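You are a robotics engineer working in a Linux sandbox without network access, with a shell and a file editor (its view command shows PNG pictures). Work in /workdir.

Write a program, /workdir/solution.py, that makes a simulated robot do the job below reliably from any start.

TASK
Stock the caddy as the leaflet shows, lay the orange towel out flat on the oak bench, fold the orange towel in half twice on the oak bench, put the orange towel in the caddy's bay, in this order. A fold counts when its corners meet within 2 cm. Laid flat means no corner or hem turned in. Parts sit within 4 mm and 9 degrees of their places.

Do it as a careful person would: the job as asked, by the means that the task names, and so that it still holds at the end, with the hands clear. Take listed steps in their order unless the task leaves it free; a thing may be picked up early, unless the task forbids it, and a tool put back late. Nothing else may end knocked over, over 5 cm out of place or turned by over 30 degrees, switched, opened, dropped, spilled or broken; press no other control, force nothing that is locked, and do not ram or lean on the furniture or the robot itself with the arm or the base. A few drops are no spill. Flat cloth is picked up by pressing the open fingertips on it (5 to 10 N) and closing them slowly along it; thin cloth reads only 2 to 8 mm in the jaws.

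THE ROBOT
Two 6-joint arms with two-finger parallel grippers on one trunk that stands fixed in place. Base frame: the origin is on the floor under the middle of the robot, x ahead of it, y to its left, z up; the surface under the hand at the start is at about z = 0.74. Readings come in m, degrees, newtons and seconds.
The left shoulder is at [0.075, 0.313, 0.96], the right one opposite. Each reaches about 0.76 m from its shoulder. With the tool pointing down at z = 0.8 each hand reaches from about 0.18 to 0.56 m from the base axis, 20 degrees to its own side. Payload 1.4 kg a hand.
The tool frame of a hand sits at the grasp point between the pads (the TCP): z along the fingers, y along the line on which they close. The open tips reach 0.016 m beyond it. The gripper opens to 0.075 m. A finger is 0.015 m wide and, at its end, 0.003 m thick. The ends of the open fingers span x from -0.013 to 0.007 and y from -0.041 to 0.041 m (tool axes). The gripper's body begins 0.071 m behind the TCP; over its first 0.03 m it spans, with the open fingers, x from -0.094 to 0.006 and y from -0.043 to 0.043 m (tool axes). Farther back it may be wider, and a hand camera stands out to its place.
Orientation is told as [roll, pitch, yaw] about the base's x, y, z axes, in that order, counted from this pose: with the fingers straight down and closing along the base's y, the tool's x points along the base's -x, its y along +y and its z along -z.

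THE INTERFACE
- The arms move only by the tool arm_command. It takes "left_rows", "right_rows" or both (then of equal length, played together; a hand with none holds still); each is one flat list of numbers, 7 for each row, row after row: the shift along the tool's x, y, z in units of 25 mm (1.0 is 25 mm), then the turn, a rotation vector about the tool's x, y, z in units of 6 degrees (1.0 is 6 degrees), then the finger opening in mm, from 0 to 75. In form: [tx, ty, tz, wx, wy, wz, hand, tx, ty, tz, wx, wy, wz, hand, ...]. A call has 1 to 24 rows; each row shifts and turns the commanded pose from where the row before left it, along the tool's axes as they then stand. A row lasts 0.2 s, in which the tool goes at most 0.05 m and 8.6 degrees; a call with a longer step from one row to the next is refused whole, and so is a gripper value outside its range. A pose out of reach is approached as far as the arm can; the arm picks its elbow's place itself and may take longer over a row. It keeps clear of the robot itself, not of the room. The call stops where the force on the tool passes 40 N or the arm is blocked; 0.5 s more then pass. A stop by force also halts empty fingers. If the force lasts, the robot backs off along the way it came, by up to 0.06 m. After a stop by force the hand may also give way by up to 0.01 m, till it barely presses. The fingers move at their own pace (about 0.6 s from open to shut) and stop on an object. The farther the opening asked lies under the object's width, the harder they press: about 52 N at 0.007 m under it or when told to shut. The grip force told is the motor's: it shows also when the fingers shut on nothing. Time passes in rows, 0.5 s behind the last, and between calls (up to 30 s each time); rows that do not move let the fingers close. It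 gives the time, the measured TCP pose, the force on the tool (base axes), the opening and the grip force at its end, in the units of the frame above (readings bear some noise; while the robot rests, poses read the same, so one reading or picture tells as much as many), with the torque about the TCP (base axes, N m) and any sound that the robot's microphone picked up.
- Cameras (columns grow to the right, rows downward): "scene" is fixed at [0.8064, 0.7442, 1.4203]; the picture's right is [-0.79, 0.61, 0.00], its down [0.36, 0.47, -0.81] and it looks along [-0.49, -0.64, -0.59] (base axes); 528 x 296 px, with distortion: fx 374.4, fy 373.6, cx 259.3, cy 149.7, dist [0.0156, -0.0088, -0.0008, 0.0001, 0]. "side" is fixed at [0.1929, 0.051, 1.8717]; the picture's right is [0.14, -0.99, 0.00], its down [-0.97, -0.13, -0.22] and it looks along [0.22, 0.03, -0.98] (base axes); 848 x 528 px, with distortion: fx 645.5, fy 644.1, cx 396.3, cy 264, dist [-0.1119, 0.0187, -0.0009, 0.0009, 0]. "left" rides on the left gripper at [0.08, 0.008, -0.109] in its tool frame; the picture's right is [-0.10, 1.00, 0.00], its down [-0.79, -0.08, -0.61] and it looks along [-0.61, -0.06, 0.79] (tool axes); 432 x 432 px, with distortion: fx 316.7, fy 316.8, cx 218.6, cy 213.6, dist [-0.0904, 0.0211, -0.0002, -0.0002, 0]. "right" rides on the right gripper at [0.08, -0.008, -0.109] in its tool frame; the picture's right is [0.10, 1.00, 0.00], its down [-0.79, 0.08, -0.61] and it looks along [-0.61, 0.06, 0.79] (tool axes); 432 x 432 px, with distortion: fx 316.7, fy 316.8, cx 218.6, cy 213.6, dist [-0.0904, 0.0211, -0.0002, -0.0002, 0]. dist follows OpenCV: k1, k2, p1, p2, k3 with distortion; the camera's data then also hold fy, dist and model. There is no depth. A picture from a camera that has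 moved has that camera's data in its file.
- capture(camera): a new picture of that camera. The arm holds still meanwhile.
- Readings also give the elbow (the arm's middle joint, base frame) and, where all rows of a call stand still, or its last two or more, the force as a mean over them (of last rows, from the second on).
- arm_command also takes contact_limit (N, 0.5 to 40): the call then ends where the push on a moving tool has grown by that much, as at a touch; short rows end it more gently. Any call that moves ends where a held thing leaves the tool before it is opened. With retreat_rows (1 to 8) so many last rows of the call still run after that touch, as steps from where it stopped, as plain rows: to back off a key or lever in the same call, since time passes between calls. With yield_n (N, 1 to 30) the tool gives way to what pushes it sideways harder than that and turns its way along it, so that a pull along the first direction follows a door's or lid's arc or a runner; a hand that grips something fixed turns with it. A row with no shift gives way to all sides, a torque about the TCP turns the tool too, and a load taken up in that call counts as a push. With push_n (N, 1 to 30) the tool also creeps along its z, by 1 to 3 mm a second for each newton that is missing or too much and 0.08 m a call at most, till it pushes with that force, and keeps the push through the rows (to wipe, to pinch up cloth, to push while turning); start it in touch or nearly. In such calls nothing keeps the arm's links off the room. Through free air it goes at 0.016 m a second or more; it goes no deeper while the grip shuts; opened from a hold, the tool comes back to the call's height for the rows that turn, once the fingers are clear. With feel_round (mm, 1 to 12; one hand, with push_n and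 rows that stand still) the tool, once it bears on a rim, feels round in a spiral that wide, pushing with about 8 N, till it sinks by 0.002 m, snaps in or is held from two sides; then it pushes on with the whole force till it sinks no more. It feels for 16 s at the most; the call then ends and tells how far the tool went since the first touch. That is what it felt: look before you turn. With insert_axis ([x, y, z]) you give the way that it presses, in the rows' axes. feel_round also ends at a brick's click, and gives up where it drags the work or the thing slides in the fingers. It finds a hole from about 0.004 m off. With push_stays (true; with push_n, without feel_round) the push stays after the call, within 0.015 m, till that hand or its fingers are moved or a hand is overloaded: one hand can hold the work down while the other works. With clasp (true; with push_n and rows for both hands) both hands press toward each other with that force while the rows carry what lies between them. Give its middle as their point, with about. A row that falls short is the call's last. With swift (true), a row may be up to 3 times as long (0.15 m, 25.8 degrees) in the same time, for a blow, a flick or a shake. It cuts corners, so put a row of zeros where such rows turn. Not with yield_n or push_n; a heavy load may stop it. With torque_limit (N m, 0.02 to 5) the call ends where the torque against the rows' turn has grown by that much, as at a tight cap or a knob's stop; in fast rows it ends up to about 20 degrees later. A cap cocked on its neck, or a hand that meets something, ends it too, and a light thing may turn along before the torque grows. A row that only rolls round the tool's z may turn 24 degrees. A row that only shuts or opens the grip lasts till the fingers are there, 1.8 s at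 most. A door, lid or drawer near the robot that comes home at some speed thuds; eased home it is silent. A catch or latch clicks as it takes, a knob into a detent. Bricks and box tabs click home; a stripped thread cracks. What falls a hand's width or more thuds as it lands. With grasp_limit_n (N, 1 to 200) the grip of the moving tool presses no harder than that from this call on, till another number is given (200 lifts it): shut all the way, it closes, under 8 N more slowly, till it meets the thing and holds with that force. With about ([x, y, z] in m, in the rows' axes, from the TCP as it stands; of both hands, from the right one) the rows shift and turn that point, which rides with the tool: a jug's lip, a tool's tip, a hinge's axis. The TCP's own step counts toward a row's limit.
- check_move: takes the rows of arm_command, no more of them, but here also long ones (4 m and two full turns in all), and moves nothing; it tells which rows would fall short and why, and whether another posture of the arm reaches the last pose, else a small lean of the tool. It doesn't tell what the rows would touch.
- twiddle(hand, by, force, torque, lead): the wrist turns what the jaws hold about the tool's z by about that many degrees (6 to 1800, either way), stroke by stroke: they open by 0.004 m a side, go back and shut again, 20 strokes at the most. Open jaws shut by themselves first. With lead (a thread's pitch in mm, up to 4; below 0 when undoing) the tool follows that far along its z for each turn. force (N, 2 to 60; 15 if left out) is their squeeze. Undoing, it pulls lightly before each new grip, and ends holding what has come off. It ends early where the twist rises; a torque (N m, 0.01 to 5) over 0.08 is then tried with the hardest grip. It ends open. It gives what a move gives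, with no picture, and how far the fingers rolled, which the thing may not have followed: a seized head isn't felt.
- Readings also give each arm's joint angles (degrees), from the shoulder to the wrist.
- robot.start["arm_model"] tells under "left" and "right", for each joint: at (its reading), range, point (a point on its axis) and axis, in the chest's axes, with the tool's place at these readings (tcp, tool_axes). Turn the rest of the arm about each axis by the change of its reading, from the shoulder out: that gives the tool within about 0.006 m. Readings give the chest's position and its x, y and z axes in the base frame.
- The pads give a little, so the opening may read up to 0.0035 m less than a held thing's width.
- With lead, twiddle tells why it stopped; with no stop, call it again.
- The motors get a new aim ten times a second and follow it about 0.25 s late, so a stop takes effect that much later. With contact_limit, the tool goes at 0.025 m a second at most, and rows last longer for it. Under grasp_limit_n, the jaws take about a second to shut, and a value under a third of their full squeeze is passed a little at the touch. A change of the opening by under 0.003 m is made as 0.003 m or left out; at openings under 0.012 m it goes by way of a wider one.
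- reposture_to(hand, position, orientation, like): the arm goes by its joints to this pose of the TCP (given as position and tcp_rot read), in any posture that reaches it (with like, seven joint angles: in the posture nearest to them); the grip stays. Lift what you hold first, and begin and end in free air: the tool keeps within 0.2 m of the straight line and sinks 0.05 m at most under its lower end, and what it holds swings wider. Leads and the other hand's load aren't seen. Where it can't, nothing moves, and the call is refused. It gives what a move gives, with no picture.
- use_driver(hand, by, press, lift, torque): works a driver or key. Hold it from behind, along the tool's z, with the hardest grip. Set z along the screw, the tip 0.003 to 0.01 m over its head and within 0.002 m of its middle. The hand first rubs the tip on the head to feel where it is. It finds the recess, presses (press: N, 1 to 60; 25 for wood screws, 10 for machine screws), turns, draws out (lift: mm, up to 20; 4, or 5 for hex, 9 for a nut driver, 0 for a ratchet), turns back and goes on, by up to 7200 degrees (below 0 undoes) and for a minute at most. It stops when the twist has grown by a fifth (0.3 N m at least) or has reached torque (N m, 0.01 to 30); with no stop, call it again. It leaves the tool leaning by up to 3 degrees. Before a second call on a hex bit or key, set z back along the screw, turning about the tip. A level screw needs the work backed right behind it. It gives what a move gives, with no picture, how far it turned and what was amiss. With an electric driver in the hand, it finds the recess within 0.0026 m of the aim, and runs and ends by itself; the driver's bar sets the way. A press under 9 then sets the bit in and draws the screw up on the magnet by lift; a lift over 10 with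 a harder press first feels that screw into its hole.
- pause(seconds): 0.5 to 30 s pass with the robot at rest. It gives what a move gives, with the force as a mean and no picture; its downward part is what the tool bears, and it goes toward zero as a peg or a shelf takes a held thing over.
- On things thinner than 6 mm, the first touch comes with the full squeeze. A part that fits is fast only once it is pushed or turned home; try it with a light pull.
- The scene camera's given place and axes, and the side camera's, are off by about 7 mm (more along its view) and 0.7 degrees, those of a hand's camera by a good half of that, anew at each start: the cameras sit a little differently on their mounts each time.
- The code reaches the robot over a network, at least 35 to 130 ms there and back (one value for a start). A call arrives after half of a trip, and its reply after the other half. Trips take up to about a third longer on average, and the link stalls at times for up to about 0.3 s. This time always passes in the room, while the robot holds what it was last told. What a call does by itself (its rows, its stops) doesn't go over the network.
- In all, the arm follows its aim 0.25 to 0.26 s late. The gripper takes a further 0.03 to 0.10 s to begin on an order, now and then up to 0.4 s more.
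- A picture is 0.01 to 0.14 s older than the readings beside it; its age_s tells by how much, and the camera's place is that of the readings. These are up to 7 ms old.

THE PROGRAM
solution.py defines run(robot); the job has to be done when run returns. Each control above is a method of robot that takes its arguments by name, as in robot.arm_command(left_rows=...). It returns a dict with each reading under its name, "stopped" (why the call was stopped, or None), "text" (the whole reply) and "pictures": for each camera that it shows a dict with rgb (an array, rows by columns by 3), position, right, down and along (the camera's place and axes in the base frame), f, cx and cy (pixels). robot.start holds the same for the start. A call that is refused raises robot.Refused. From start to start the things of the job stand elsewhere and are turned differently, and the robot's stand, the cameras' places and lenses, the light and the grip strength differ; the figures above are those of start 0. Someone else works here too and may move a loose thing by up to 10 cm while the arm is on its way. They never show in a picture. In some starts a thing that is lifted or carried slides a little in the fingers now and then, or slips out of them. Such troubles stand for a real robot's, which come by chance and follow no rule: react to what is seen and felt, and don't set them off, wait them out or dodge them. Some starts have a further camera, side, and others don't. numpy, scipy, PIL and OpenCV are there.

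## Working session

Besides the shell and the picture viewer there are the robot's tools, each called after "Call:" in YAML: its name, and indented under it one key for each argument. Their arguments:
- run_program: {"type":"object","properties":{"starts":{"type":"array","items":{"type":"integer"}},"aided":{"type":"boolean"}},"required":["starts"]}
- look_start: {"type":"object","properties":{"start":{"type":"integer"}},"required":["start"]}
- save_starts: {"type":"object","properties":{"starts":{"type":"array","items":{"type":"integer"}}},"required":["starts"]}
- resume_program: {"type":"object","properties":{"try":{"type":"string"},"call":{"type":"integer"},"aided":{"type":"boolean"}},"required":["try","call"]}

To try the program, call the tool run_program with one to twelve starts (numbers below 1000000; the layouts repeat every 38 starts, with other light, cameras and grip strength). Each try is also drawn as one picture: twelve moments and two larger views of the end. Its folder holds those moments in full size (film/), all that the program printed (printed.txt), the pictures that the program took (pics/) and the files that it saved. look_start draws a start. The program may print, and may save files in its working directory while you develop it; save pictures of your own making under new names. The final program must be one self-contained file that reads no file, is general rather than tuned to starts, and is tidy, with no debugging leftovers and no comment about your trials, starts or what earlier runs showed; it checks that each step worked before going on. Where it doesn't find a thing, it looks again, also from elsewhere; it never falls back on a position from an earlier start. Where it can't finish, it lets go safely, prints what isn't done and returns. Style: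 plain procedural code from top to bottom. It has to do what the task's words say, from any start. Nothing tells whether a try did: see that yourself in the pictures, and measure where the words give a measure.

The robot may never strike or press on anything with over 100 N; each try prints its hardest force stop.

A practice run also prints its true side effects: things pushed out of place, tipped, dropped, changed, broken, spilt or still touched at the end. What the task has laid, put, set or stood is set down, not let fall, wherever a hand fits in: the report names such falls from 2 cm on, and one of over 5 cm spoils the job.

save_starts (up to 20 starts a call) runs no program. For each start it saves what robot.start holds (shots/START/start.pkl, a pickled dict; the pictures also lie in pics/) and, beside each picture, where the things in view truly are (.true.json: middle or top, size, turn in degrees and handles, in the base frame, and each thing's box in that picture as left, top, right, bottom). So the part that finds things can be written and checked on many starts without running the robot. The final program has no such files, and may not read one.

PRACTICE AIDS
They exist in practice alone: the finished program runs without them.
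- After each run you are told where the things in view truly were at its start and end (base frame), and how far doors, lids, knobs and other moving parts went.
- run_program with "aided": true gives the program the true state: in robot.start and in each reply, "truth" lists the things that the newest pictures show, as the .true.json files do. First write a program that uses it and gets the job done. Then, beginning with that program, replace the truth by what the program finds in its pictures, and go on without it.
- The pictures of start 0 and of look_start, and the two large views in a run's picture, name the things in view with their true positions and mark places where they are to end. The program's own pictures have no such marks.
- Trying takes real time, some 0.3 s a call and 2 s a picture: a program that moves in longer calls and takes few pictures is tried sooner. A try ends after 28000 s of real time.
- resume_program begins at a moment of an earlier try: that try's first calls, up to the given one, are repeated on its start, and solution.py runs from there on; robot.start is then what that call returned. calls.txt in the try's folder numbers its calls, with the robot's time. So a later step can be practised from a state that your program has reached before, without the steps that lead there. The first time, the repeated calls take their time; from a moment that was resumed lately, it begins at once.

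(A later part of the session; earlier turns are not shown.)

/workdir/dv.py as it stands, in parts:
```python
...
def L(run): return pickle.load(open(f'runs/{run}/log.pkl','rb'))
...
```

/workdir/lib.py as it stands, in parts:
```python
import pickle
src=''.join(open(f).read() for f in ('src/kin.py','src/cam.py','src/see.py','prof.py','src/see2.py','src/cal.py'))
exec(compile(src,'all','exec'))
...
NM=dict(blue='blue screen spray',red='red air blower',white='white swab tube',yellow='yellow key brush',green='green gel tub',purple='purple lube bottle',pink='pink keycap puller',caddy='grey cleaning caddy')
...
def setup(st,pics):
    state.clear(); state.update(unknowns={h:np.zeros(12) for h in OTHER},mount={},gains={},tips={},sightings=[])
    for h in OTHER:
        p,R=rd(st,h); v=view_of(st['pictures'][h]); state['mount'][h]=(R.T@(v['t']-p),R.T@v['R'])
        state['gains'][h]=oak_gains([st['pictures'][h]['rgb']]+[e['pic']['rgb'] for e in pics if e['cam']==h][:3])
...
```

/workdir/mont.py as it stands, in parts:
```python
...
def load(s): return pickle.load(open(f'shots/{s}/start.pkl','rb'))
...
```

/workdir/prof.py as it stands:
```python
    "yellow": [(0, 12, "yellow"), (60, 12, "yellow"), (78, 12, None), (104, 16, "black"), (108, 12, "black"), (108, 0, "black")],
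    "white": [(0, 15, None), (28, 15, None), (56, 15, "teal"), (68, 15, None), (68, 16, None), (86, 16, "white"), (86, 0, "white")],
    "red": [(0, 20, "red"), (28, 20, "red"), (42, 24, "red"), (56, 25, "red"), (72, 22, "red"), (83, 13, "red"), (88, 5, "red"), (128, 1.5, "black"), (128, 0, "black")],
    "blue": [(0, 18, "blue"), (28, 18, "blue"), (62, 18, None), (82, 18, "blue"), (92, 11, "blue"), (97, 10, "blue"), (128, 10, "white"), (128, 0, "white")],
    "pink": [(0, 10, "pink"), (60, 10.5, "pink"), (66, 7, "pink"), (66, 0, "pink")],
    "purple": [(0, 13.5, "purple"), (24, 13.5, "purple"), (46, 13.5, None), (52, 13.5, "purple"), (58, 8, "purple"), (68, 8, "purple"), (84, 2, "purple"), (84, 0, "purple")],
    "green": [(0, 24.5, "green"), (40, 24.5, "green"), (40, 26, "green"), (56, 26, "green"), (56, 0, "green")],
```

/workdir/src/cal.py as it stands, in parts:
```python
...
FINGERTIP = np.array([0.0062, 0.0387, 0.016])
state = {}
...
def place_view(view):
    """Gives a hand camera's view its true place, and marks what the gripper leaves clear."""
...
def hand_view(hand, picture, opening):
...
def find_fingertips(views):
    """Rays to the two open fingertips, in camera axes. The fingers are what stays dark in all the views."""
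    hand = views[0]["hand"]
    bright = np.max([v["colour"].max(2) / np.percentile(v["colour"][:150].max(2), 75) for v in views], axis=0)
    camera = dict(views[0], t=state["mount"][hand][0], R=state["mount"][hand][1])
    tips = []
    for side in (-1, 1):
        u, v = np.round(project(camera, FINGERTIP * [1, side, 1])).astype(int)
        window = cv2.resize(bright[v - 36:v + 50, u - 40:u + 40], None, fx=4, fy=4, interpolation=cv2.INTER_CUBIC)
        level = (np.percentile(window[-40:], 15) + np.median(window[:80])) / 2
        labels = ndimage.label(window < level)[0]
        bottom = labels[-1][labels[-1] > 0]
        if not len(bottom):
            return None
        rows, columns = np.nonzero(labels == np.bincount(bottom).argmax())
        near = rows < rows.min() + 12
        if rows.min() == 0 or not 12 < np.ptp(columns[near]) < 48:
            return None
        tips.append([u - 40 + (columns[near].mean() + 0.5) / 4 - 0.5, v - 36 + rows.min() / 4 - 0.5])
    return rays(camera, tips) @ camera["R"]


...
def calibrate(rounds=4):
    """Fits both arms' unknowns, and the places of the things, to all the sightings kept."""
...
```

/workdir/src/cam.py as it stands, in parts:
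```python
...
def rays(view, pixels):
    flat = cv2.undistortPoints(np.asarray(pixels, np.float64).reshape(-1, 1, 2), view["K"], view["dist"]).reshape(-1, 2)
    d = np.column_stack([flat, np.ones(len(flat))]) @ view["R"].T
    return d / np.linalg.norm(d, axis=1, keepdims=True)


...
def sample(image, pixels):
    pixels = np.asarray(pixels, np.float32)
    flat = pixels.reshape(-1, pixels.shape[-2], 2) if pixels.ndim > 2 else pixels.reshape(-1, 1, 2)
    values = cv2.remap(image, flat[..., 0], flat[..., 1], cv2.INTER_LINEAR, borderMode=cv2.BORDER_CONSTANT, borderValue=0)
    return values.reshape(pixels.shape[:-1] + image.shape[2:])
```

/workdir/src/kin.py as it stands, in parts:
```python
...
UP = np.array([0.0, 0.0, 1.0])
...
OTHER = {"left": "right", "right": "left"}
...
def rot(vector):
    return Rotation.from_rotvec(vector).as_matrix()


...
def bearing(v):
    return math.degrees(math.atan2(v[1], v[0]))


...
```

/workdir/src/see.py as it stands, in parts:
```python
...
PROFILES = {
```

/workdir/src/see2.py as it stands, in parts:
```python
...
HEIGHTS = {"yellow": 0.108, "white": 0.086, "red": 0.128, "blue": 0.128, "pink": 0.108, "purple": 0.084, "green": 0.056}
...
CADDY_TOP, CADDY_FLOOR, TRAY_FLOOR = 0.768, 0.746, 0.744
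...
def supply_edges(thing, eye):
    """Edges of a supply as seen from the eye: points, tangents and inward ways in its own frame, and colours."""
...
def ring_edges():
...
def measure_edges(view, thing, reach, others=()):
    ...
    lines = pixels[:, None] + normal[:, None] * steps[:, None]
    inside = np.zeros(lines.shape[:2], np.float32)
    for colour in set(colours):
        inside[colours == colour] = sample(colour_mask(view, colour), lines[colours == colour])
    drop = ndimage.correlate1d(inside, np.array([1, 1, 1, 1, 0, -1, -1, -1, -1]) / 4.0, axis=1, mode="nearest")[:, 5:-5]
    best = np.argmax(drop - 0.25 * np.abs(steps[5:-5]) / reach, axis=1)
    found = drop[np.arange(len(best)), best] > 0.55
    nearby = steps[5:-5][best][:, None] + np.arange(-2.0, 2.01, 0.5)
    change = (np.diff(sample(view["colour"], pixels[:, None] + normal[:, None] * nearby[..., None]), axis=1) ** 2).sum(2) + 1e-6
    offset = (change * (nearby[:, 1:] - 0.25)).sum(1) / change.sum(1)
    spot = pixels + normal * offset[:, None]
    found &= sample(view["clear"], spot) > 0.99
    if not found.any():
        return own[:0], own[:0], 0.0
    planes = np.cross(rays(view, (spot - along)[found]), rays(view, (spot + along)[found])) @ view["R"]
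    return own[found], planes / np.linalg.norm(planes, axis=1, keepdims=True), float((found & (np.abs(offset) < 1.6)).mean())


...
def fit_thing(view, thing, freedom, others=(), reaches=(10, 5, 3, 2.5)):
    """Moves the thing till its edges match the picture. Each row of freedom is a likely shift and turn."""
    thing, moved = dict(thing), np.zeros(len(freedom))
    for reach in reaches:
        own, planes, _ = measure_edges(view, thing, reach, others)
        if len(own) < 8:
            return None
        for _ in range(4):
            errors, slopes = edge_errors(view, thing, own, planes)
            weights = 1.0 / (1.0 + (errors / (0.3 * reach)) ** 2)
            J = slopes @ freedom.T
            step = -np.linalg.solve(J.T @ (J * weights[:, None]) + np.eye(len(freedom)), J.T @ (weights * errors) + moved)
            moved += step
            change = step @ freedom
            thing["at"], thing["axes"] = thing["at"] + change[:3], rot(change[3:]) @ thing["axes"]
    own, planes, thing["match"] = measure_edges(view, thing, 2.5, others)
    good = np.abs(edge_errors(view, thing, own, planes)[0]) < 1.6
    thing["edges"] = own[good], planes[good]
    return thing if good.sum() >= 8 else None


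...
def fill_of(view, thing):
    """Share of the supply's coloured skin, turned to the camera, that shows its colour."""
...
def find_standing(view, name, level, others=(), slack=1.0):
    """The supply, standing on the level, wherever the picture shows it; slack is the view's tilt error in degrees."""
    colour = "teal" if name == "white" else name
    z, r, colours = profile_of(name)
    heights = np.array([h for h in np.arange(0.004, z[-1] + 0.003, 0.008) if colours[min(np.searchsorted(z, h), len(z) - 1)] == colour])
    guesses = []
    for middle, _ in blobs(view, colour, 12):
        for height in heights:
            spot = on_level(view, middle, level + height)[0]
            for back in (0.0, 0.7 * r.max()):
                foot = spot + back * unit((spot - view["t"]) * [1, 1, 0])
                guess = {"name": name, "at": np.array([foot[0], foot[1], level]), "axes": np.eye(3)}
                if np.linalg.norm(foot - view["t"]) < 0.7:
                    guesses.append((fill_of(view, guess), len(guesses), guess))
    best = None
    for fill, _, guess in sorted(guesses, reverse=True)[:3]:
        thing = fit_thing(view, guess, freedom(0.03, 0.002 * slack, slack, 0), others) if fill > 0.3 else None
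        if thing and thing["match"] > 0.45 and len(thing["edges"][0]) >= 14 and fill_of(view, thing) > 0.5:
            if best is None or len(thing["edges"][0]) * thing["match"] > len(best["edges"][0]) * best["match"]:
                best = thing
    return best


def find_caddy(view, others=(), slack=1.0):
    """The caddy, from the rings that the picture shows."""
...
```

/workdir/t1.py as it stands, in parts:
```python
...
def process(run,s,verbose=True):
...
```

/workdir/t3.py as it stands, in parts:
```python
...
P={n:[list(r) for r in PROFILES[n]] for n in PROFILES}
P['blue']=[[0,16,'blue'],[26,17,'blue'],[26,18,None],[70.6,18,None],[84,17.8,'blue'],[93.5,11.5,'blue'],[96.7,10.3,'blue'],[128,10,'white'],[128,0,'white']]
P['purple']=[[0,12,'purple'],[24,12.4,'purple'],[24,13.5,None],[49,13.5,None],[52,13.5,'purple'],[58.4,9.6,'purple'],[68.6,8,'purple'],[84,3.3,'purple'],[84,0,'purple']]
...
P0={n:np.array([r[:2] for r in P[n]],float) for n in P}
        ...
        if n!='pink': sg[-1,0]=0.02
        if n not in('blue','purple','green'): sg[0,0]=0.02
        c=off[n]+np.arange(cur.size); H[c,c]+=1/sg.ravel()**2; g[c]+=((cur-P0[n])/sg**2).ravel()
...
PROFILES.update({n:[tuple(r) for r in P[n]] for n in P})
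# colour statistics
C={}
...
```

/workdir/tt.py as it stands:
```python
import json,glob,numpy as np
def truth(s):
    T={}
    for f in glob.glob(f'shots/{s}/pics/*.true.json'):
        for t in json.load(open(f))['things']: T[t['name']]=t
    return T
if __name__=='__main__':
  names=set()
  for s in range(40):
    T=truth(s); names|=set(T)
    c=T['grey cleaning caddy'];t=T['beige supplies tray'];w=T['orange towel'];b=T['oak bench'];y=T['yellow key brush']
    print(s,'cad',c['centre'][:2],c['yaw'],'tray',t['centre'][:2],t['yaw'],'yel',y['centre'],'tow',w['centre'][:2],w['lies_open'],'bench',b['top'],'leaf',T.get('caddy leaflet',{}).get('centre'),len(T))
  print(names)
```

View /workdir/v/a.png

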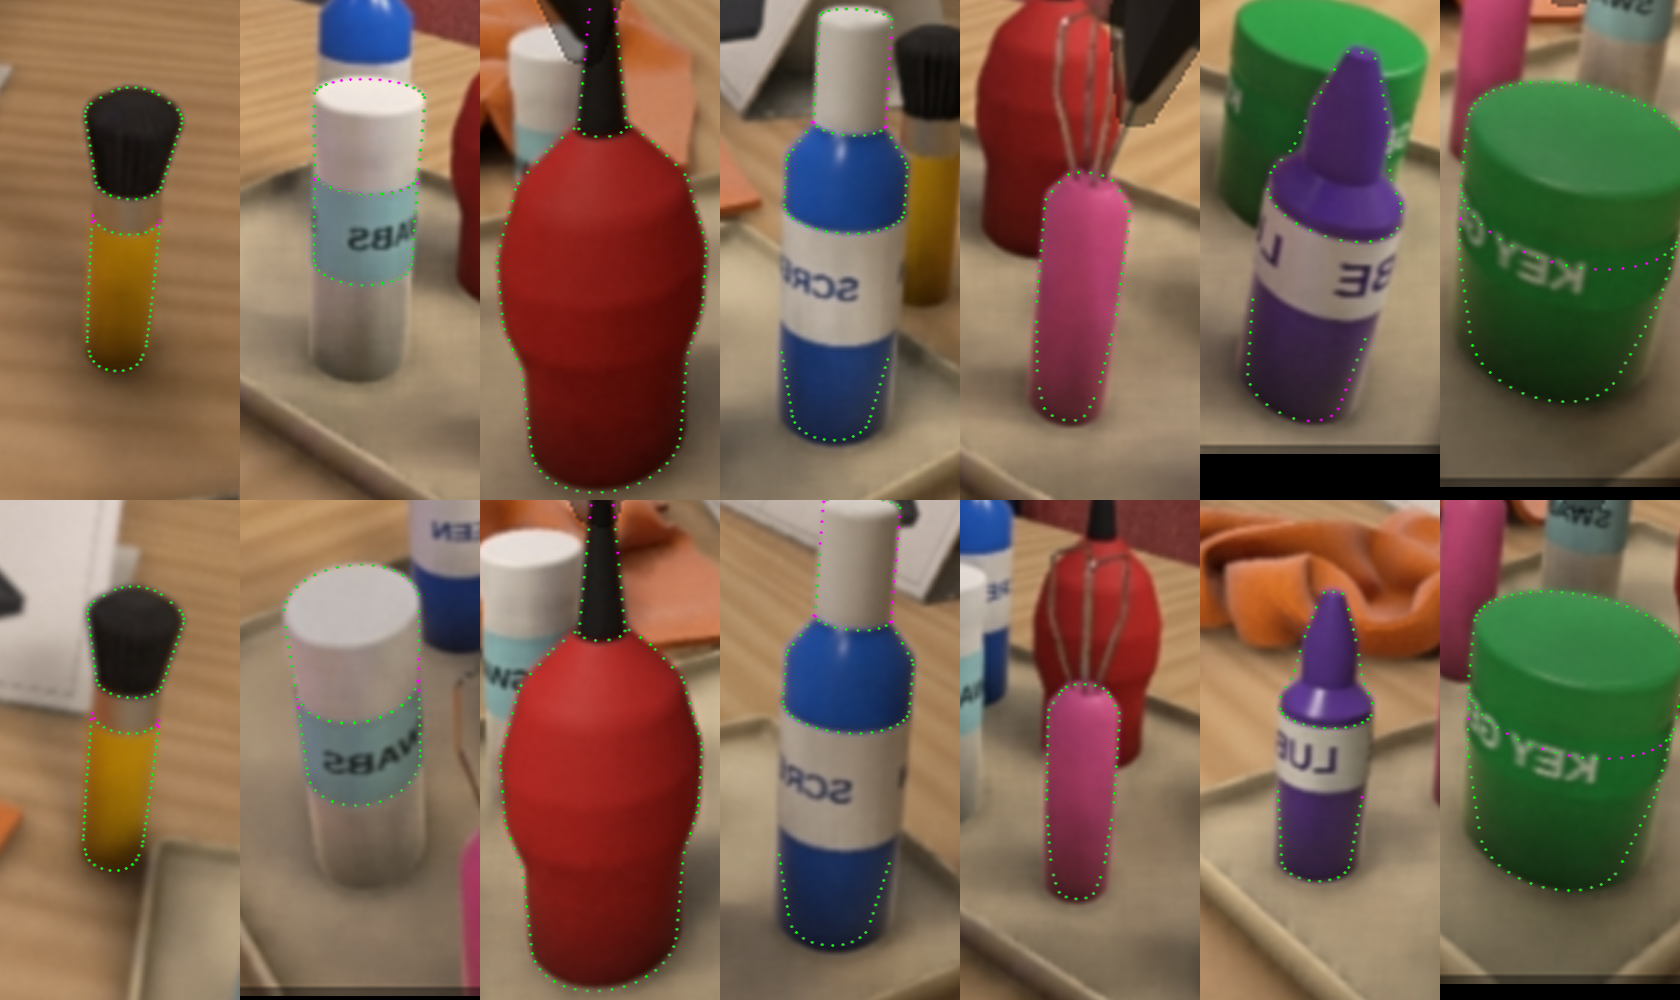

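```bash
cd /workdir && python - <<'E'
s=open('t3.py').read()
a=s.index("P['blue']="); b=s.index("P0={")
s=s[:a]+'''P['blue']=[[0,16,'blue'],[3,17.5,'blue'],[31,17.8,'blue'],[70.8,17.8,None],[84,17.7,'blue'],[93.8,11.6,'blue'],[96.9,10.4,'blue'],[128,10.2,'white'],[128,0,'white']]
P['purple']=[[0,12,'purple'],[3,13,'purple'],[31,13.4,'purple'],[49.9,13.5,None],[53,13.4,'purple'],[58.6,8.5,'purple'],[69,7.9,'purple'],[84,3.4,'purple'],[84,0,'purple']]
P['green']=[[0,23,'green'],[3,24.3,'green'],[39,25,'green'],[44,25.8,'green'],[56,25.8,'green'],[56,0,'green']]
P['yellow']=[[0,10,'yellow'],[4,11.3,'yellow'],[62.9,12,'yellow'],[77,11.6,None],[102.2,16.2,'black'],[108,9.7,'black'],[108,0,'black']]
P['pink']=[[0,7.5,'pink'],[4,9,'pink'],[30,10.1,'pink'],[59.4,10.5,'pink'],[65.7,7,'pink'],[65.7,0,'pink']]
P['white']=[[0,14.5,None],[34.1,14.9,None],[62.5,15,'teal'],[66,15.8,None],[86,15.9,'white'],[86,0,'white']]
P['red']=[[0,19,'red'],[27,20.5,'red'],[41,24.4,'red'],[56.8,24.9,'red'],[73.5,20.4,'red'],[82.7,13,'red'],[89.6,5.5,'red'],[128,2,'black'],[128,0,'black']]
'''+s[b:]
s=s.replace("        if n not in('blue','purple','green'): sg[0,0]=0.02","        sg[P0[n][:,0]<5]=0.02; sg[:-1,1]=np.minimum(sg[:-1,1],0.03)")
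s=s[:s.index('# colour stat')]+'''
open('prof.py','w').write(''.join('    "%s": [%s],\\n'%(n,', '.join('(%g, %g, %s)'%(abs(round(r[0],1)),abs(round(r[1],1)),'"%s"'%r[2] if r[2] else None) for r in P[n])) for n in P))
'''
open('t3.py','w').write(s)
E
python t3.py | sed -n 7p; cat prof.py; cat > t4.py <<'E'
from t1 import *
import sys
for s in map(int,sys.argv[1:]): process(f'007_start{s}',s)
E
sed -i 's/round(np.median(\[x\[.error.\] for x in state\[.sightings.\] if x\[.thing.\]\[.name.\]==n\]),2)/round(float(np.median([x["error"] for x in state["sightings"] if x["thing"]["name"]==n])),2)/' t1.py
(python t4.py 1 2 3 4 > /tmp/o1 &  python t4.py 6 9 27 35 > /tmp/o2; wait); cat /tmp/o1 /tmp/o2
```

```text
3 {'yellow': (3588, 0.23), 'white': (3122, 0.29), 'red': (5521, 0.19), 'blue': (3590, 0.2), 'pink': (2352, 0.23), 'purple': (1969, 0.28), 'green': (3629, 0.33)}
    "yellow": [(0, 10, "yellow"), (4, 11.3, "yellow"), (63, 12, "yellow"), (77, 11.6, None), (102.2, 16.2, "black"), (108, 9.7, "black"), (108, 0, "black")],
    "white": [(0, 14.5, None), (34.2, 14.9, None), (62.2, 15, "teal"), (63.3, 15.8, None), (86, 15.9, "white"), (86, 0, "white")],
    "red": [(0, 19, "red"), (25.7, 20.5, "red"), (40.9, 24.4, "red"), (56.8, 24.9, "red"), (73.5, 20.4, "red"), (82.7, 13, "red"), (89.6, 5.5, "red"), (128, 2, "black"), (128, 0, "black")],
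    "blue": [(0, 16, "blue"), (3, 17.5, "blue"), (34.7, 17.8, "blue"), (70.8, 17.8, None), (83.9, 17.7, "blue"), (93.9, 11.6, "blue"), (96.8, 10.4, "blue"), (128, 10.2, "white"), (128, 0, "white")],
    "pink": [(0, 7.5, "pink"), (4, 9, "pink"), (29.9, 10.1, "pink"), (59.6, 10.5, "pink"), (65.7, 7, "pink"), (65.7, 0, "pink")],
    "purple": [(0, 12, "purple"), (3, 13, "purple"), (29.9, 13.4, "purple"), (49.8, 13.5, None), (52.6, 13.4, "purple"), (58.4, 8.5, "purple"), (69.4, 7.9, "purple"), (84, 3.4, "purple"), (84, 0, "purple")],
    "green": [(0, 23, "green"), (3, 24.3, "green"), (39.3, 25, "green"), (39.2, 25.8, "green"), (56, 25.8, "green"), (56, 0, "green")],
  false 1 pink 4 [ 0.52340346 -0.41672254  0.78446095] 1.0
  false 1 blue 4 [0.47664323 0.49460036 0.74583366] 0.85
  false 1 pink 0.5 [ 0.52380197 -0.41260531  0.74405189] 0.48148148148148145
  false 1 blue 0.5 [0.43674119 0.4692597  0.74402853] 0.8947368421052632
  false 1 caddy 0.5 [ 0.46708845 -0.36014737  0.77016822] 0.8409893992932862
1 46 rms {'caddy': 0.4, 'yellow': 0.29, 'white': 0.51, 'red': 0.38, 'pink': 0.52, 'purple': 0.33, 'green': 0.52, 'blue': 0.39}
    {'caddy': [-4.5, 0.7], 'yellow': [-9.9, 7.4], 'white': [-11.0, 2.8], 'red': [-12.4, 3.6], 'pink': [-10.8, 1.5], 'purple': [-12.2, 1.2], 'green': [-13.3, 2.8], 'blue': [-12.7, 5.0]}
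    [1.3, -0.2, -1.3, 4.0, -1.3, 0.7, 0.5, 0.2, 0.3, 0.5, -5.4, 7.4]
    [0.2, -1.0, 0.3, 0.6, 0.4, -3.4, -0.4, 0.3, -0.2, -3.6, 2.3, 6.1]
  false 2 blue 4 [ 0.59941764 -0.29212787  0.74871331] 0.6097560975609756
  false 2 red 4 [0.62317893 0.6423988  0.74423752] 0.5333333333333333
  false 2 caddy 0.5 [ 0.53205307 -0.40776564  0.76699068] 0.9939393939393939
  false 2 caddy 0.5 [ 0.53522238 -0.40393999  0.76773474] 0.9903846153846154
  false 2 yellow 0.5 [0.51866579 0.29067796 0.74427177] 0.9305555555555556
  false 2 blue 0.5 [0.52041116 0.43163799 0.74401854] 0.4666666666666667
  false 2 yellow 0.5 [0.52002277 0.29033777 0.74401355] 0.8846153846153846
  false 2 caddy 0.5 [ 0.5209776  -0.4057951   0.75342612] 1.0
  false 2 caddy 0.5 [ 0.53674715 -0.40755162  0.77416343] 1.0
  false 2 caddy 0.5 [ 0.53135135 -0.40594844  0.76890623] 0.9669669669669669
  false 2 caddy 0.5 [ 0.53738832 -0.40623901  0.77177878] 1.0
  false 2 yellow 0.5 [0.52618712 0.28223194 0.74388857] 0.9174311926605505
  false 2 purple 0.5 [0.31167412 0.32837917 0.74405741] 0.5609756097560976
  false 2 caddy 0.5 [ 0.53177323 -0.40788385  0.76803246] 0.7111111111111111
  false 2 blue 0.5 [ 0.65985251 -0.30757055  0.74411385] 0.5853658536585366
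  false 2 caddy 0.5 [ 0.5309774  -0.41076927  0.76764733] 0.9315068493150684
  false 2 caddy 0.5 [ 0.5347681  -0.41646412  0.76759229] 0.9230769230769231
  false 2 yellow 0.5 [0.54238409 0.28399408 0.74398319] 0.7272727272727273
2 41 rms {'caddy': nan, 'yellow': 0.4, 'white': 0.4, 'red': 0.27, 'blue': 0.42, 'pink': 0.46, 'purple': 0.5, 'green': 0.5}
    {'caddy': [25.4, 7.8], 'yellow': [4.3, -3.0], 'white': [4.8, -2.1], 'red': [4.9, -1.5], 'blue': [4.7, -1.5], 'pink': [4.6, -1.5], 'purple': [3.3, -1.1], 'green': [4.5, -0.9]}
    [-0.5, -0.8, -0.9, -0.1, 1.0, -1.3, -0.2, 0.1, -0.0, -2.6, 0.8, -1.9]
    [0.5, -2.2, 0.7, -3.6, 0.5, -2.3, -0.2, -0.2, 0.2, -1.2, 2.9, -5.6]
  false 3 pink 4 [ 0.27666488 -0.41366462  0.77935142] 1.0
  false 3 purple 4 [ 0.3448687  -0.5068994   0.74735319] 0.75
  false 3 red 4 [0.63078124 0.69350268 0.74353682] 0.7
  false 3 yellow 0.5 [ 0.26016885 -0.47595334  0.73998928] 0.46296296296296297
  false 3 pink 0.5 [ 0.26320855 -0.41609715  0.74404133] 0.6153846153846154
  false 3 purple 0.5 [0.2074928  0.24577889 0.74406445] 0.6296296296296297
  false 3 purple 0.5 [ 0.31103739 -0.48394787  0.74405691] 0.7777777777777778
3 49 rms {'caddy': 0.41, 'yellow': 0.37, 'white': 0.49, 'red': 0.36, 'blue': 0.38, 'pink': 0.46, 'purple': nan, 'green': 0.49}
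    {'caddy': [-7.3, -4.9], 'yellow': [-7.2, -0.9], 'white': [-8.1, 0.3], 'red': [-7.9, 0.9], 'blue': [-7.9, 0.6], 'pink': [-8.3, 0.9], 'purple': [-10.6, 1.7], 'green': [-8.2, 2.9]}
    [-0.3, -1.0, -0.4, 2.3, 0.5, 3.2, 0.1, -0.1, -0.2, 0.7, -0.2, 5.1]
    [-0.2, -0.4, -0.8, 2.4, -0.4, -3.0, 0.0, -0.0, 0.5, -4.2, 2.5, 8.0]
  false 4 blue 4 [0.67277919 0.38853603 0.75039284] 0.8125
  false 4 green 4 [0.39480162 0.45942862 0.73311251] 0.47959183673469385
  false 4 caddy 0.5 [ 0.52189453 -0.34826624  0.76550347] 0.968609865470852
  false 4 blue 0.5 [0.66925592 0.37774307 0.74404803] 0.6129032258064516
  false 4 caddy 0.5 [ 0.52998024 -0.3588095   0.76766608] 1.0
  false 4 caddy 0.5 [ 0.51846294 -0.34853484  0.76729004] 0.9966216216216216
  false 4 caddy 0.5 [ 0.52494604 -0.35406262  0.76634416] 0.8630952380952381
4 56 rms {'caddy': 0.65, 'white': 0.48, 'red': 0.33, 'pink': 0.42, 'purple': 0.23, 'green': 0.55, 'yellow': 0.28, 'blue': 0.39}
    {'caddy': [-4.0, -8.7], 'white': [-4.7, 0.2], 'red': [-4.3, 0.2], 'pink': [-5.1, -0.0], 'purple': [-5.2, 0.9], 'green': [-4.5, 1.1], 'yellow': [-3.3, -0.8], 'blue': [-4.3, 0.7]}
    [0.1, -0.7, -0.4, 1.4, -0.2, 1.5, 0.1, 0.3, 0.3, 4.6, -0.9, 7.7]
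    [-1.8, -1.6, 0.3, 3.5, -0.4, -0.9, 1.1, 2.3, -4.8, -1.6, 3.7, 15.6]
  false 6 red 4 [ 0.34945817 -0.34930534  0.71265689] 0.6063829787234043
  false 6 red 4 [ 0.34408465 -0.35347696  0.70846904] 0.6521739130434783
  false 6 green 4 [ 0.3803939  -0.4029267   0.75589748] 0.7258064516129032
  false 6 blue 0.5 [0.49750242 0.45402899 0.74401715] 0.7692307692307693
  false 6 caddy 0.5 [ 0.46131438 -0.38614474  0.76708533] 0.9765100671140939
  false 6 caddy 0.5 [ 0.46558839 -0.37781962  0.76854338] 0.9875776397515528
  false 6 caddy 0.5 [ 0.46409327 -0.38848644  0.77104167] 0.8541666666666666
  false 6 red 0.5 [0.40732749 0.42622397 0.74400763] 0.5294117647058824
  false 6 blue 0.5 [0.52538068 0.45664832 0.74401303] 0.7407407407407407
6 43 rms {'caddy': 0.5, 'yellow': 0.39, 'white': 0.47, 'red': 0.43, 'pink': 0.52, 'purple': 0.32, 'green': 0.5, 'blue': 0.39}
    {'caddy': [4.3, 3.9], 'yellow': [7.2, -3.6], 'white': [7.1, -2.1], 'red': [7.8, -0.9], 'pink': [6.7, -0.9], 'purple': [6.2, -0.8], 'green': [7.0, 0.5], 'blue': [7.8, -2.0]}
    [-0.7, -0.7, -1.6, -0.1, 0.3, 3.2, 0.0, -0.0, 0.5, -0.9, -0.6, 1.4]
    [-3.4, -0.8, -2.7, 3.7, 3.1, 6.9, 1.2, 2.5, -7.0, -4.1, 9.2, 11.9]
  false 9 blue 4 [ 0.46890661 -0.27232354  0.74595825] 0.71875
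  false 9 red 4 [0.74710854 0.51040557 0.7478706 ] 0.5789473684210527
  false 9 caddy 0.5 [ 0.54055131 -0.44735673  0.76690152] 0.9694915254237289
  false 9 yellow 0.5 [0.6997719  0.12715234 0.73993086] 0.9354838709677419
  false 9 white 0.5 [0.54139456 0.18029742 0.74374811] 0.7402597402597403
  false 9 red 0.5 [0.53355107 0.25214626 0.7433762 ] 1.0
  false 9 blue 0.5 [0.60721495 0.25327057 0.74351504] 0.8235294117647058
  false 9 pink 0.5 [0.47561324 0.18144587 0.74404319] 1.0
  false 9 purple 0.5 [0.44854669 0.16503798 0.744023  ] 0.45454545454545453
  false 9 green 0.5 [0.43841446 0.25366488 0.74356854] 0.7757009345794392
  false 9 yellow 0.5 [0.70248343 0.12732688 0.74015635] 0.9625
  false 9 white 0.5 [0.54249036 0.1812108  0.74366524] 0.7974683544303798
  false 9 red 0.5 [0.53330421 0.25353893 0.74403672] 1.0
  false 9 blue 0.5 [0.60853089 0.25396933 0.74362444] 0.6956521739130435
  false 9 pink 0.5 [0.47835046 0.18115547 0.74367303] 1.0
  false 9 purple 0.5 [0.41421165 0.18306997 0.74399179] 0.7916666666666666
  false 9 green 0.5 [0.43814136 0.25517077 0.74442057] 1.0
  false 9 caddy 0.5 [ 0.53983526 -0.44664954  0.76692546] 0.9879154078549849
  false 9 yellow 0.5 [0.70471703 0.12747869 0.74020221] 0.8285714285714286
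  false 9 white 0.5 [0.543463   0.1811789  0.74375062] 0.7012987012987013
  false 9 red 0.5 [0.5342132  0.25397979 0.74450263] 0.957983193277311
  false 9 blue 0.5 [0.60984222 0.25444655 0.74383182] 0.5864661654135338
  false 9 pink 0.5 [0.47793912 0.18102391 0.74375313] 0.8947368421052632
  false 9 purple 0.5 [0.41473181 0.18293689 0.74406155] 0.48148148148148145
  false 9 green 0.5 [0.43891228 0.25396335 0.74322933] 0.693069306930693
  false 9 yellow 0.5 [0.70425906 0.12863342 0.74037793] 0.9541284403669725
  false 9 white 0.5 [0.54392292 0.18241692 0.74350266] 0.8181818181818182
  false 9 blue 0.5 [0.60993483 0.25635662 0.74376045] 0.6557377049180327
  false 9 pink 0.5 [0.47850054 0.18349451 0.744034  ] 0.8518518518518519
  false 9 purple 0.5 [0.41536135 0.18462082 0.74387415] 0.47435897435897434
  false 9 green 0.5 [0.43887619 0.25666128 0.74375715] 0.6666666666666666
  false 9 yellow 0.5 [0.69450228 0.13136177 0.73947036] 0.9418604651162791
  false 9 white 0.5 [0.54034882 0.18319342 0.74314338] 0.8021978021978022
  false 9 red 0.5 [0.53231988 0.25478931 0.74306673] 0.9908256880733946
  false 9 blue 0.5 [0.60501999 0.25569332 0.74292492] 0.9333333333333333
  false 9 pink 0.5 [0.4749247  0.18422675 0.74409544] 1.0
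  false 9 purple 0.5 [0.41371551 0.18435948 0.74403064] 0.5308641975308642
  false 9 green 0.5 [0.43997851 0.25558892 0.74316464] 0.6513761467889908
  false 9 yellow 0.5 [0.70465054 0.12652342 0.74045625] 0.9428571428571428
  false 9 white 0.5 [0.54435526 0.18071738 0.74364624] 0.8271604938271605
  false 9 red 0.5 [0.5348083  0.2533267  0.74459121] 0.992
  false 9 blue 0.5 [0.61030792 0.25389885 0.74404403] 0.6909090909090909
  false 9 pink 0.5 [0.47993059 0.18069124 0.7437947 ] 0.9491525423728814
  false 9 purple 0.5 [0.41532399 0.18270954 0.74414211] 0.4594594594594595
  false 9 green 0.5 [0.43950229 0.25493372 0.74484273] 0.8488372093023255
  false 9 yellow 0.5 [0.70182557 0.12779773 0.74010397] 0.9428571428571428
  false 9 blue 0.5 [0.60803739 0.25466524 0.74442659] 0.9047619047619048
  false 9 caddy 0.5 [ 0.53874838 -0.45205016  0.76787976] 1.0
  false 9 caddy 0.5 [ 0.53801244 -0.44804043  0.76943936] 1.0
  false 9 caddy 0.5 [ 0.53961042 -0.44826648  0.76842867] 0.9464285714285714
  false 9 caddy 0.5 [ 0.5396328  -0.4471409   0.76758287] 1.0
  false 9 yellow 0.5 [0.70789266 0.13173219 0.74003483] 0.9302325581395349
  false 9 blue 0.5 [ 0.45130037 -0.31079059  0.74403391] 0.6285714285714286
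  false 9 caddy 0.5 [ 0.53800566 -0.44890208  0.76666109] 0.6762820512820513
  false 9 caddy 0.5 [ 0.54080584 -0.44743823  0.76846922] 0.8446601941747572
  false 9 caddy 0.5 [ 0.54730632 -0.45457017  0.76936864] 0.7981927710843374
  false 9 red 0.5 [0.5352159  0.25485341 0.74389045] 0.9917355371900827
  false 9 pink 0.5 [0.4801267  0.18310678 0.74396157] 0.9615384615384616
  false 9 purple 0.5 [0.41603529 0.18377944 0.74401835] 0.49382716049382713
  false 9 green 0.5 [0.4405915  0.25577732 0.74348863] 0.7476635514018691
  false 9 blue 0.5 [0.60809335 0.25187968 0.7439403 ] 0.48148148148148145
  false 9 green 0.5 [0.43680903 0.25446588 0.74396019] 0.6557377049180327
9 0 rms {'caddy': nan, 'yellow': nan, 'white': nan, 'blue': nan, 'pink': nan, 'purple': nan, 'green': nan, 'red': nan}
    {'caddy': [-14.7, -23.7], 'yellow': [5.4, -26.4], 'white': [8.3, -21.6], 'blue': [10.6, -23.4], 'pink': [8.7, -19.0], 'purple': [8.5, -16.8], 'green': [10.4, -16.7], 'red': [10.6, -20.9]}
    [-0.0, -0.2, -0.4, -0.2, 0.0, 0.0, 0.1, 0.1, 0.1, 2.6, -4.9, 4.1]
    [-0.0, -0.2, -0.4, -0.2, 0.0, 0.0, -0.0, -0.0, -0.1, -2.3, 0.6, -2.2]
  false 27 red 4 [ 0.34039092 -0.33168344  0.72830724] 0.59375
  false 27 red 4 [ 0.33496541 -0.31912732  0.72124606] 0.7115384615384616
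  false 27 red 4 [ 0.3378568  -0.33554387  0.7227238 ] 0.6702127659574468
  false 27 caddy 0.5 [ 0.44537292 -0.32048155  0.76594276] 1.0
  false 27 caddy 0.5 [ 0.44660065 -0.32097846  0.77107809] 0.9315476190476191
27 45 rms {'caddy': 0.35, 'yellow': 0.33, 'white': 0.56, 'red': 0.33, 'blue': 0.47, 'pink': 0.43, 'green': 0.53, 'purple': nan}
    {'caddy': [-2.0, -8.8], 'yellow': [0.0, 0.5], 'white': [0.5, 0.5], 'red': [0.1, 1.1], 'blue': [0.8, 0.8], 'pink': [0.5, 1.6], 'green': [0.0, 1.4], 'purple': [1.4, -1.7]}
    [0.6, -0.8, -0.7, 0.5, -0.9, 1.3, -0.3, 0.1, -0.0, -2.8, 1.6, -5.0]
    [-1.4, 0.7, 0.5, -0.1, -1.4, 4.8, 0.4, 2.5, -5.2, -4.5, 4.7, -6.3]
  false 35 red 4 [ 0.44917287 -0.05801602  0.71317417] 0.6595744680851063
  false 35 blue 4 [ 0.38496197 -0.04857933  0.74687448] 0.5714285714285714
  false 35 purple 4 [ 0.46910915 -0.13331181  0.74492102] 0.625
  false 35 yellow 0.5 [0.65066555 0.290463   0.73998146] 0.9090909090909091
  false 35 white 0.5 [0.47627448 0.27690248 0.74379891] 0.7951807228915663
  false 35 red 0.5 [0.46756893 0.34953212 0.74392843] 1.0
  false 35 blue 0.5 [0.54290298 0.35000915 0.74382142] 0.7551020408163265
  false 35 pink 0.5 [0.41115087 0.27804983 0.74372282] 0.9298245614035088
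  false 35 green 0.5 [0.37412071 0.35245108 0.7435521 ] 0.6857142857142857
  false 35 yellow 0.5 [0.64992843 0.29226939 0.73999466] 0.8504672897196262
  false 35 white 0.5 [0.47411072 0.27924226 0.7437594 ] 0.7333333333333333
  false 35 red 0.5 [0.46555455 0.35179031 0.74468345] 0.9333333333333333
  false 35 blue 0.5 [0.54104623 0.35197135 0.74434616] 0.5725190839694656
  false 35 caddy 0.5 [ 0.45329893 -0.21304553  0.76751672] 0.9356435643564357
  false 35 yellow 0.5 [0.65045902 0.29239331 0.74023817] 0.7047619047619048
  false 35 white 0.5 [0.47385489 0.27865309 0.74394047] 0.7012987012987013
  false 35 red 0.5 [0.46532585 0.35205857 0.74435329] 0.8823529411764706
  false 35 pink 0.5 [0.4083445  0.27971765 0.74375766] 0.8596491228070176
  false 35 purple 0.5 [0.34486114 0.2818791  0.74410336] 0.4578313253012048
  false 35 green 0.5 [0.36950191 0.35351923 0.74404723] 0.7070707070707071
  false 35 yellow 0.5 [0.65022409 0.29149243 0.74017172] 0.8256880733944955
  false 35 white 0.5 [0.47499624 0.278138   0.74380998] 0.84
  false 35 red 0.5 [0.46625278 0.35066336 0.74436671] 1.0
  false 35 pink 0.5 [0.40925169 0.27975347 0.74416788] 0.8703703703703703
  false 35 green 0.5 [0.37046023 0.35432785 0.7434547 ] 0.6237623762376238
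  false 35 yellow 0.5 [0.65201691 0.29405799 0.73991141] 0.8857142857142857
  false 35 white 0.5 [0.475715   0.28024179 0.74396604] 0.7272727272727273
  false 35 red 0.5 [0.46663479 0.35287851 0.74466602] 0.9752066115702479
  false 35 blue 0.5 [0.54248083 0.35328411 0.74422057] 0.6869565217391305
  false 35 pink 0.5 [0.41083586 0.28125787 0.7438639 ] 0.8653846153846154
  false 35 purple 0.5 [0.34615716 0.28263408 0.74393448] 0.4772727272727273
  false 35 green 0.5 [0.37144694 0.35532769 0.74453098] 0.9
  false 35 yellow 0.5 [0.64905904 0.29330768 0.74049233] 0.8380952380952381
  false 35 blue 0.5 [0.54123374 0.35322932 0.74537972] 0.7456140350877193
  false 35 blue 0.5 [ 0.38084068 -0.05524878  0.7440244 ] 0.5925925925925926
  false 35 blue 0.5 [0.54670256 0.35263736 0.74372218] 0.8775510204081632
  false 35 yellow 0.5 [0.6532333  0.30090231 0.74011265] 0.5869565217391305
  false 35 yellow 0.5 [0.65303792 0.29057749 0.73991793] 0.9032258064516129
  false 35 white 0.5 [0.47790177 0.2779589  0.74399192] 0.9411764705882353
  false 35 pink 0.5 [0.41159878 0.27904545 0.74406127] 1.0
  false 35 green 0.5 [0.37196598 0.35471759 0.74371704] 0.5526315789473685
  false 35 caddy 0.5 [ 0.45687702 -0.21323433  0.76840623] 1.0
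  false 35 pink 0.5 [0.40955607 0.28317074 0.74408692] 0.9318181818181818
  false 35 yellow 0.5 [0.64796174 0.29120085 0.73998342] 0.9411764705882353
  false 35 white 0.5 [0.474943   0.27762103 0.7439518 ] 0.8072289156626506
  false 35 red 0.5 [0.46658886 0.35037404 0.74373501] 1.0
  false 35 blue 0.5 [0.54143391 0.35147735 0.7435968 ] 0.7886178861788617
  false 35 pink 0.5 [0.41071253 0.27959065 0.74375288] 0.9298245614035088
  false 35 purple 0.5 [ 0.49360563 -0.15086432  0.74399929] 0.6521739130434783
  false 35 green 0.5 [0.37570267 0.35791318 0.74430741] 0.47619047619047616
  false 35 yellow 0.5 [0.65086988 0.29332024 0.74011737] 0.9577464788732394
  false 35 white 0.5 [0.47529912 0.27975417 0.74399116] 0.7894736842105263
  false 35 red 0.5 [0.46760091 0.35250862 0.74404985] 1.0
  false 35 blue 0.5 [0.54279534 0.35169864 0.74427426] 0.7171717171717171
  false 35 pink 0.5 [0.40948555 0.28131545 0.74395104] 1.0
  false 35 green 0.5 [0.3718729  0.35414009 0.74380352] 0.719626168224299
35 8 rms {'caddy': 0.35, 'yellow': nan, 'white': nan, 'red': nan, 'blue': nan, 'pink': nan, 'green': nan, 'purple': nan}
    {'caddy': [-2.9, -1.5], 'yellow': [19.6, -13.6], 'white': [17.4, -8.1], 'red': [18.9, -7.2], 'blue': [21.1, -10.0], 'pink': [17.2, -6.5], 'green': [18.4, -3.4], 'purple': [16.0, -3.7]}
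    [-1.5, -3.8, 3.2, -3.7, 2.4, -0.9, -0.2, 0.3, -0.1, 2.1, 1.8, -2.6]
    [-1.5, -0.3, -0.7, 2.1, 1.8, 1.8, -0.4, 0.0, -0.2, 2.7, -2.2, 4.2]
numpy/_core/fromnumeric.py:3860: RuntimeWarning: Mean of empty slice.
  return _methods._mean(a, axis=axis, dtype=dtype,
numpy/_core/_methods.py:144: RuntimeWarning: invalid value encountered in scalar divide
  ret = ret.dtype.type(ret / rcount)
numpy/_core/fromnumeric.py:3860: RuntimeWarning: Mean of empty slice.
  return _methods._mean(a, axis=axis, dtype=dtype,
numpy/_core/_methods.py:144: RuntimeWarning: invalid value encountered in scalar divide
  ret = ret.dtype.type(ret / rcount)
```

```bash
cd /workdir
python - <<'E'
s=open('prof.py').read()
s=s.replace('(39.3, 25, "green"), (39.2, 25.8, "green")','(39, 25, "green"), (39.5, 25.8, "green")').replace('(63.3, 15.8, None)','(64, 15.8, None)')
open('prof.py','w').write(s)
s=open('src/see2.py').read()
s=s.replace('''    change = (np.diff(sample(view["colour"], pixels[:, None] + normal[:, None] * nearby[..., None]), axis=1) ** 2).sum(2) + 1e-6
''','''    across = sample(view["colour"], pixels[:, None] + normal[:, None] * nearby[..., None])
    found &= np.linalg.norm(across[:, 0] - across[:, -1], axis=1) > 16
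    change = (np.diff(across, axis=1) ** 2).sum(2) + 1e-6
''')
s=s.replace('''    return thing if good.sum() >= 8 else None
''','''    thing["whole"] = good.sum() / len(ring_edges()[0] if thing["name"] == "caddy" else supply_edges(thing, view["t"])[0])
    return thing if good.sum() >= 8 else None
''')
s=s.replace('''        if thing and thing["match"] > 0.45 and len(thing["edges"][0]) >= 14 and fill_of(view, thing) > 0.5:
            if best is None or len(thing["edges"][0]) * thing["match"] > len(best["edges"][0]) * best["match"]:
                best = thing
''','''        if thing and thing["match"] > 0.45 and thing["whole"] > 0.35 and fill_of(view, thing) > 0.6:
            if best is None or thing["whole"] > best["whole"]:
                best = thing
''')
open('src/see2.py','w').write(s)
s=open('src/cal.py').read()
s=s.replace('''    return rays(camera, tips) @ camera["R"]
''','''    found = rays(camera, tips)
    span = np.linalg.norm(FINGERTIP - camera["t"]) * (found[1] - found[0])
    return found @ camera["R"] if abs(math.degrees(math.atan2(span @ camera["R"][:, 1], span @ camera["R"][:, 0]) - math.atan2(camera["R"][1, 1], camera["R"][1, 0]))) < 2.0 else None
''')
open('src/cal.py','w').write(s)
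E
cat > t1.py <<'E'
from lib import *
from tt import truth
import time
def process(run,s,verbose=True):
    l=[e for e in L(run) if e['cam'] in OTHER]; setup(load(s),l); T=truth(s); msg=[]
    V=[hand_view(e['cam'],e['pic'],e['read'][e['cam']+'_grip_width']) for e in l]
    for h in OTHER:
        vs=[v for v in V if v['hand']==h and v['opening']>0.074]
        t=find_fingertips(vs+[hand_view(h,load(s)['pictures'][h],.075)]) if vs else None
        if t is None: msg.append('no tips '+h)
        else: state['tips'][h]=t
    calibrate(2)
    lev={n:round(T[NM[n]]['centre'][2]-HEIGHTS[n]/2,3) for n in PROFILES}
    W={}
    for slack in (4,0.5):
        state['sightings']=[]
        for v in V:
            place_view(v); v['found']=[]
            for n in list(PROFILES)+['caddy']:
                oth=list(W.values()) if slack<1 else []
                t=find_caddy(v,oth,slack) if n=='caddy' else find_standing(v,n,lev[n],oth,slack)
                if t is None: continue
                v['found'].append(t)
                d=np.linalg.norm(t['at'][:2]-(T[NM[n]]['centre'][:2] if slack>1 or n not in W else W[n]['at'][:2]))
                if d>(0.08 if slack>1 else 0.012): msg.append('%s%d:%d/%.1f'%(n,slack,d*1000,t['whole'])); continue
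                if n not in W: W[n]=dict(name=n,at=np.r_[t['at'][:2],CADDY_TOP if n=='caddy' else lev[n]],axes=rot(UP*np.radians(bearing(t['axes'][:,0]))) if n=='caddy' else np.eye(3))
                state['sightings'].append(dict(view=v,thing=W[n],edges=t['edges']))
        calibrate(5)
    for v in V: place_view(v)
    if verbose:
        print(s,' '.join(n[:2]+str(sum(x['thing']['name']==n for x in state['sightings'])) for n in W),msg[:6],{n:np.round((W[n]['at'][:2]-T[NM[n]]['centre'][:2])*1000).tolist() for n in ('red','caddy') if n in W},[np.round(state['unknowns'][h][6:9],1).tolist() for h in OTHER])
    return V,W
if __name__=='__main__':
  import sys
  for s in map(int,sys.argv[1:]):
    V,W=process(f'007_start{s}',s)
    for v in V: v['masks']={}
    pickle.dump((V,W,dict(state,sightings=[])),open(f'/tmp/P{s}.pkl','wb'))
E
(python t1.py 1 2 3 4 8 12 > /tmp/o1 2>&1 &  python t1.py 6 9 27 35 18 37 > /tmp/o2 2>&1; wait); cat /tmp/o1 /tmp/o2 | cut -c1-250
```

```text
1 ca7 ye6 wh7 re5 pi6 pu2 gr5 bl2 ['pink4:743/0.9', 'pink0:744/0.5', 'caddy0:19/0.7'] {'red': [-13.0, 4.0], 'caddy': [-4.0, 2.0]} [[0.5, -0.0, 0.2], [-0.4, 0.3, -0.1]]
2 ca9 ye8 wh8 re7 bl8 pi6 pu2 gr5 [] {'red': [2.0, 11.0], 'caddy': [26.0, 11.0]} [[-0.2, -0.0, -0.1], [-0.6, 2.4, 0.5]]
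3 ca5 ye6 wh7 re7 bl7 pi7 pu0 gr5 ['pink4:654/1.0', 'pink0:657/0.6'] {'red': [-8.0, 1.0], 'caddy': [-7.0, -5.0]} [[0.1, -0.1, -0.2], [0.0, -0.0, 0.4]]
4 ca8 wh8 re8 pi9 pu5 ye5 gr6 bl5 [] {'red': [-3.0, -5.0], 'caddy': [-14.0, -14.0]} [[0.2, 0.3, 0.4], [0.2, -0.0, -0.1]]
8 ca6 ye7 wh9 re8 pi8 pu1 gr6 bl5 ['pink4:789/1.0'] {'red': [-28.0, 16.0], 'caddy': [6.0, 10.0]} [[0.3, -0.1, 0.2], [-0.4, 0.2, -0.2]]
12 ca8 ye8 wh7 pi6 gr4 re6 bl5 pu1 ['pink4:754/1.0'] {'red': [3.0, -0.0], 'caddy': [-4.0, -8.0]} [[0.1, 0.3, 0.3], [-0.1, 0.2, 0.1]]
6 ca6 ye8 wh7 re6 pi6 pu1 gr5 bl4 ['red4:764/0.7'] {'red': [7.0, 2.0], 'caddy': [3.0, -4.0]} [[0.1, -0.3, 0.4], [-0.4, 0.5, -0.0]]
9 ca9 wh6 pi7 gr8 ye7 bl7 re6 pu5 [] {'red': [10.0, -21.0], 'caddy': [-15.0, -24.0]} [[-0.2, 0.4, 0.2], [-0.1, 0.2, 0.0]]
27 ca6 ye7 wh6 re7 pi8 gr6 bl7 pu0 [] {'red': [0.0, -3.0], 'caddy': [-5.0, -9.0]} [[-0.2, -0.1, -0.1], [0.1, 0.2, 0.1]]
35 ca10 ye9 wh6 re7 bl6 pi8 gr7 pu1 ['red4:416/0.7'] {'red': [16.0, -6.0], 'caddy': [1.0, -11.0]} [[-0.1, 0.4, -0.2], [-0.4, 0.2, -0.1]]
18 ca8 ye8 wh8 pi7 pu3 gr5 re6 bl4 [] {'red': [6.0, -8.0], 'caddy': [-7.0, -11.0]} [[-0.5, -0.5, -0.4], [-0.2, 0.4, 0.0]]
37 ca8 ye6 wh7 re6 pi9 pu3 gr7 bl8 [] {'red': [1.0, 0.0], 'caddy': [-1.0, -8.0]} [[0.1, 0.4, -0.2], [-0.2, 0.5, 0.1]]
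```

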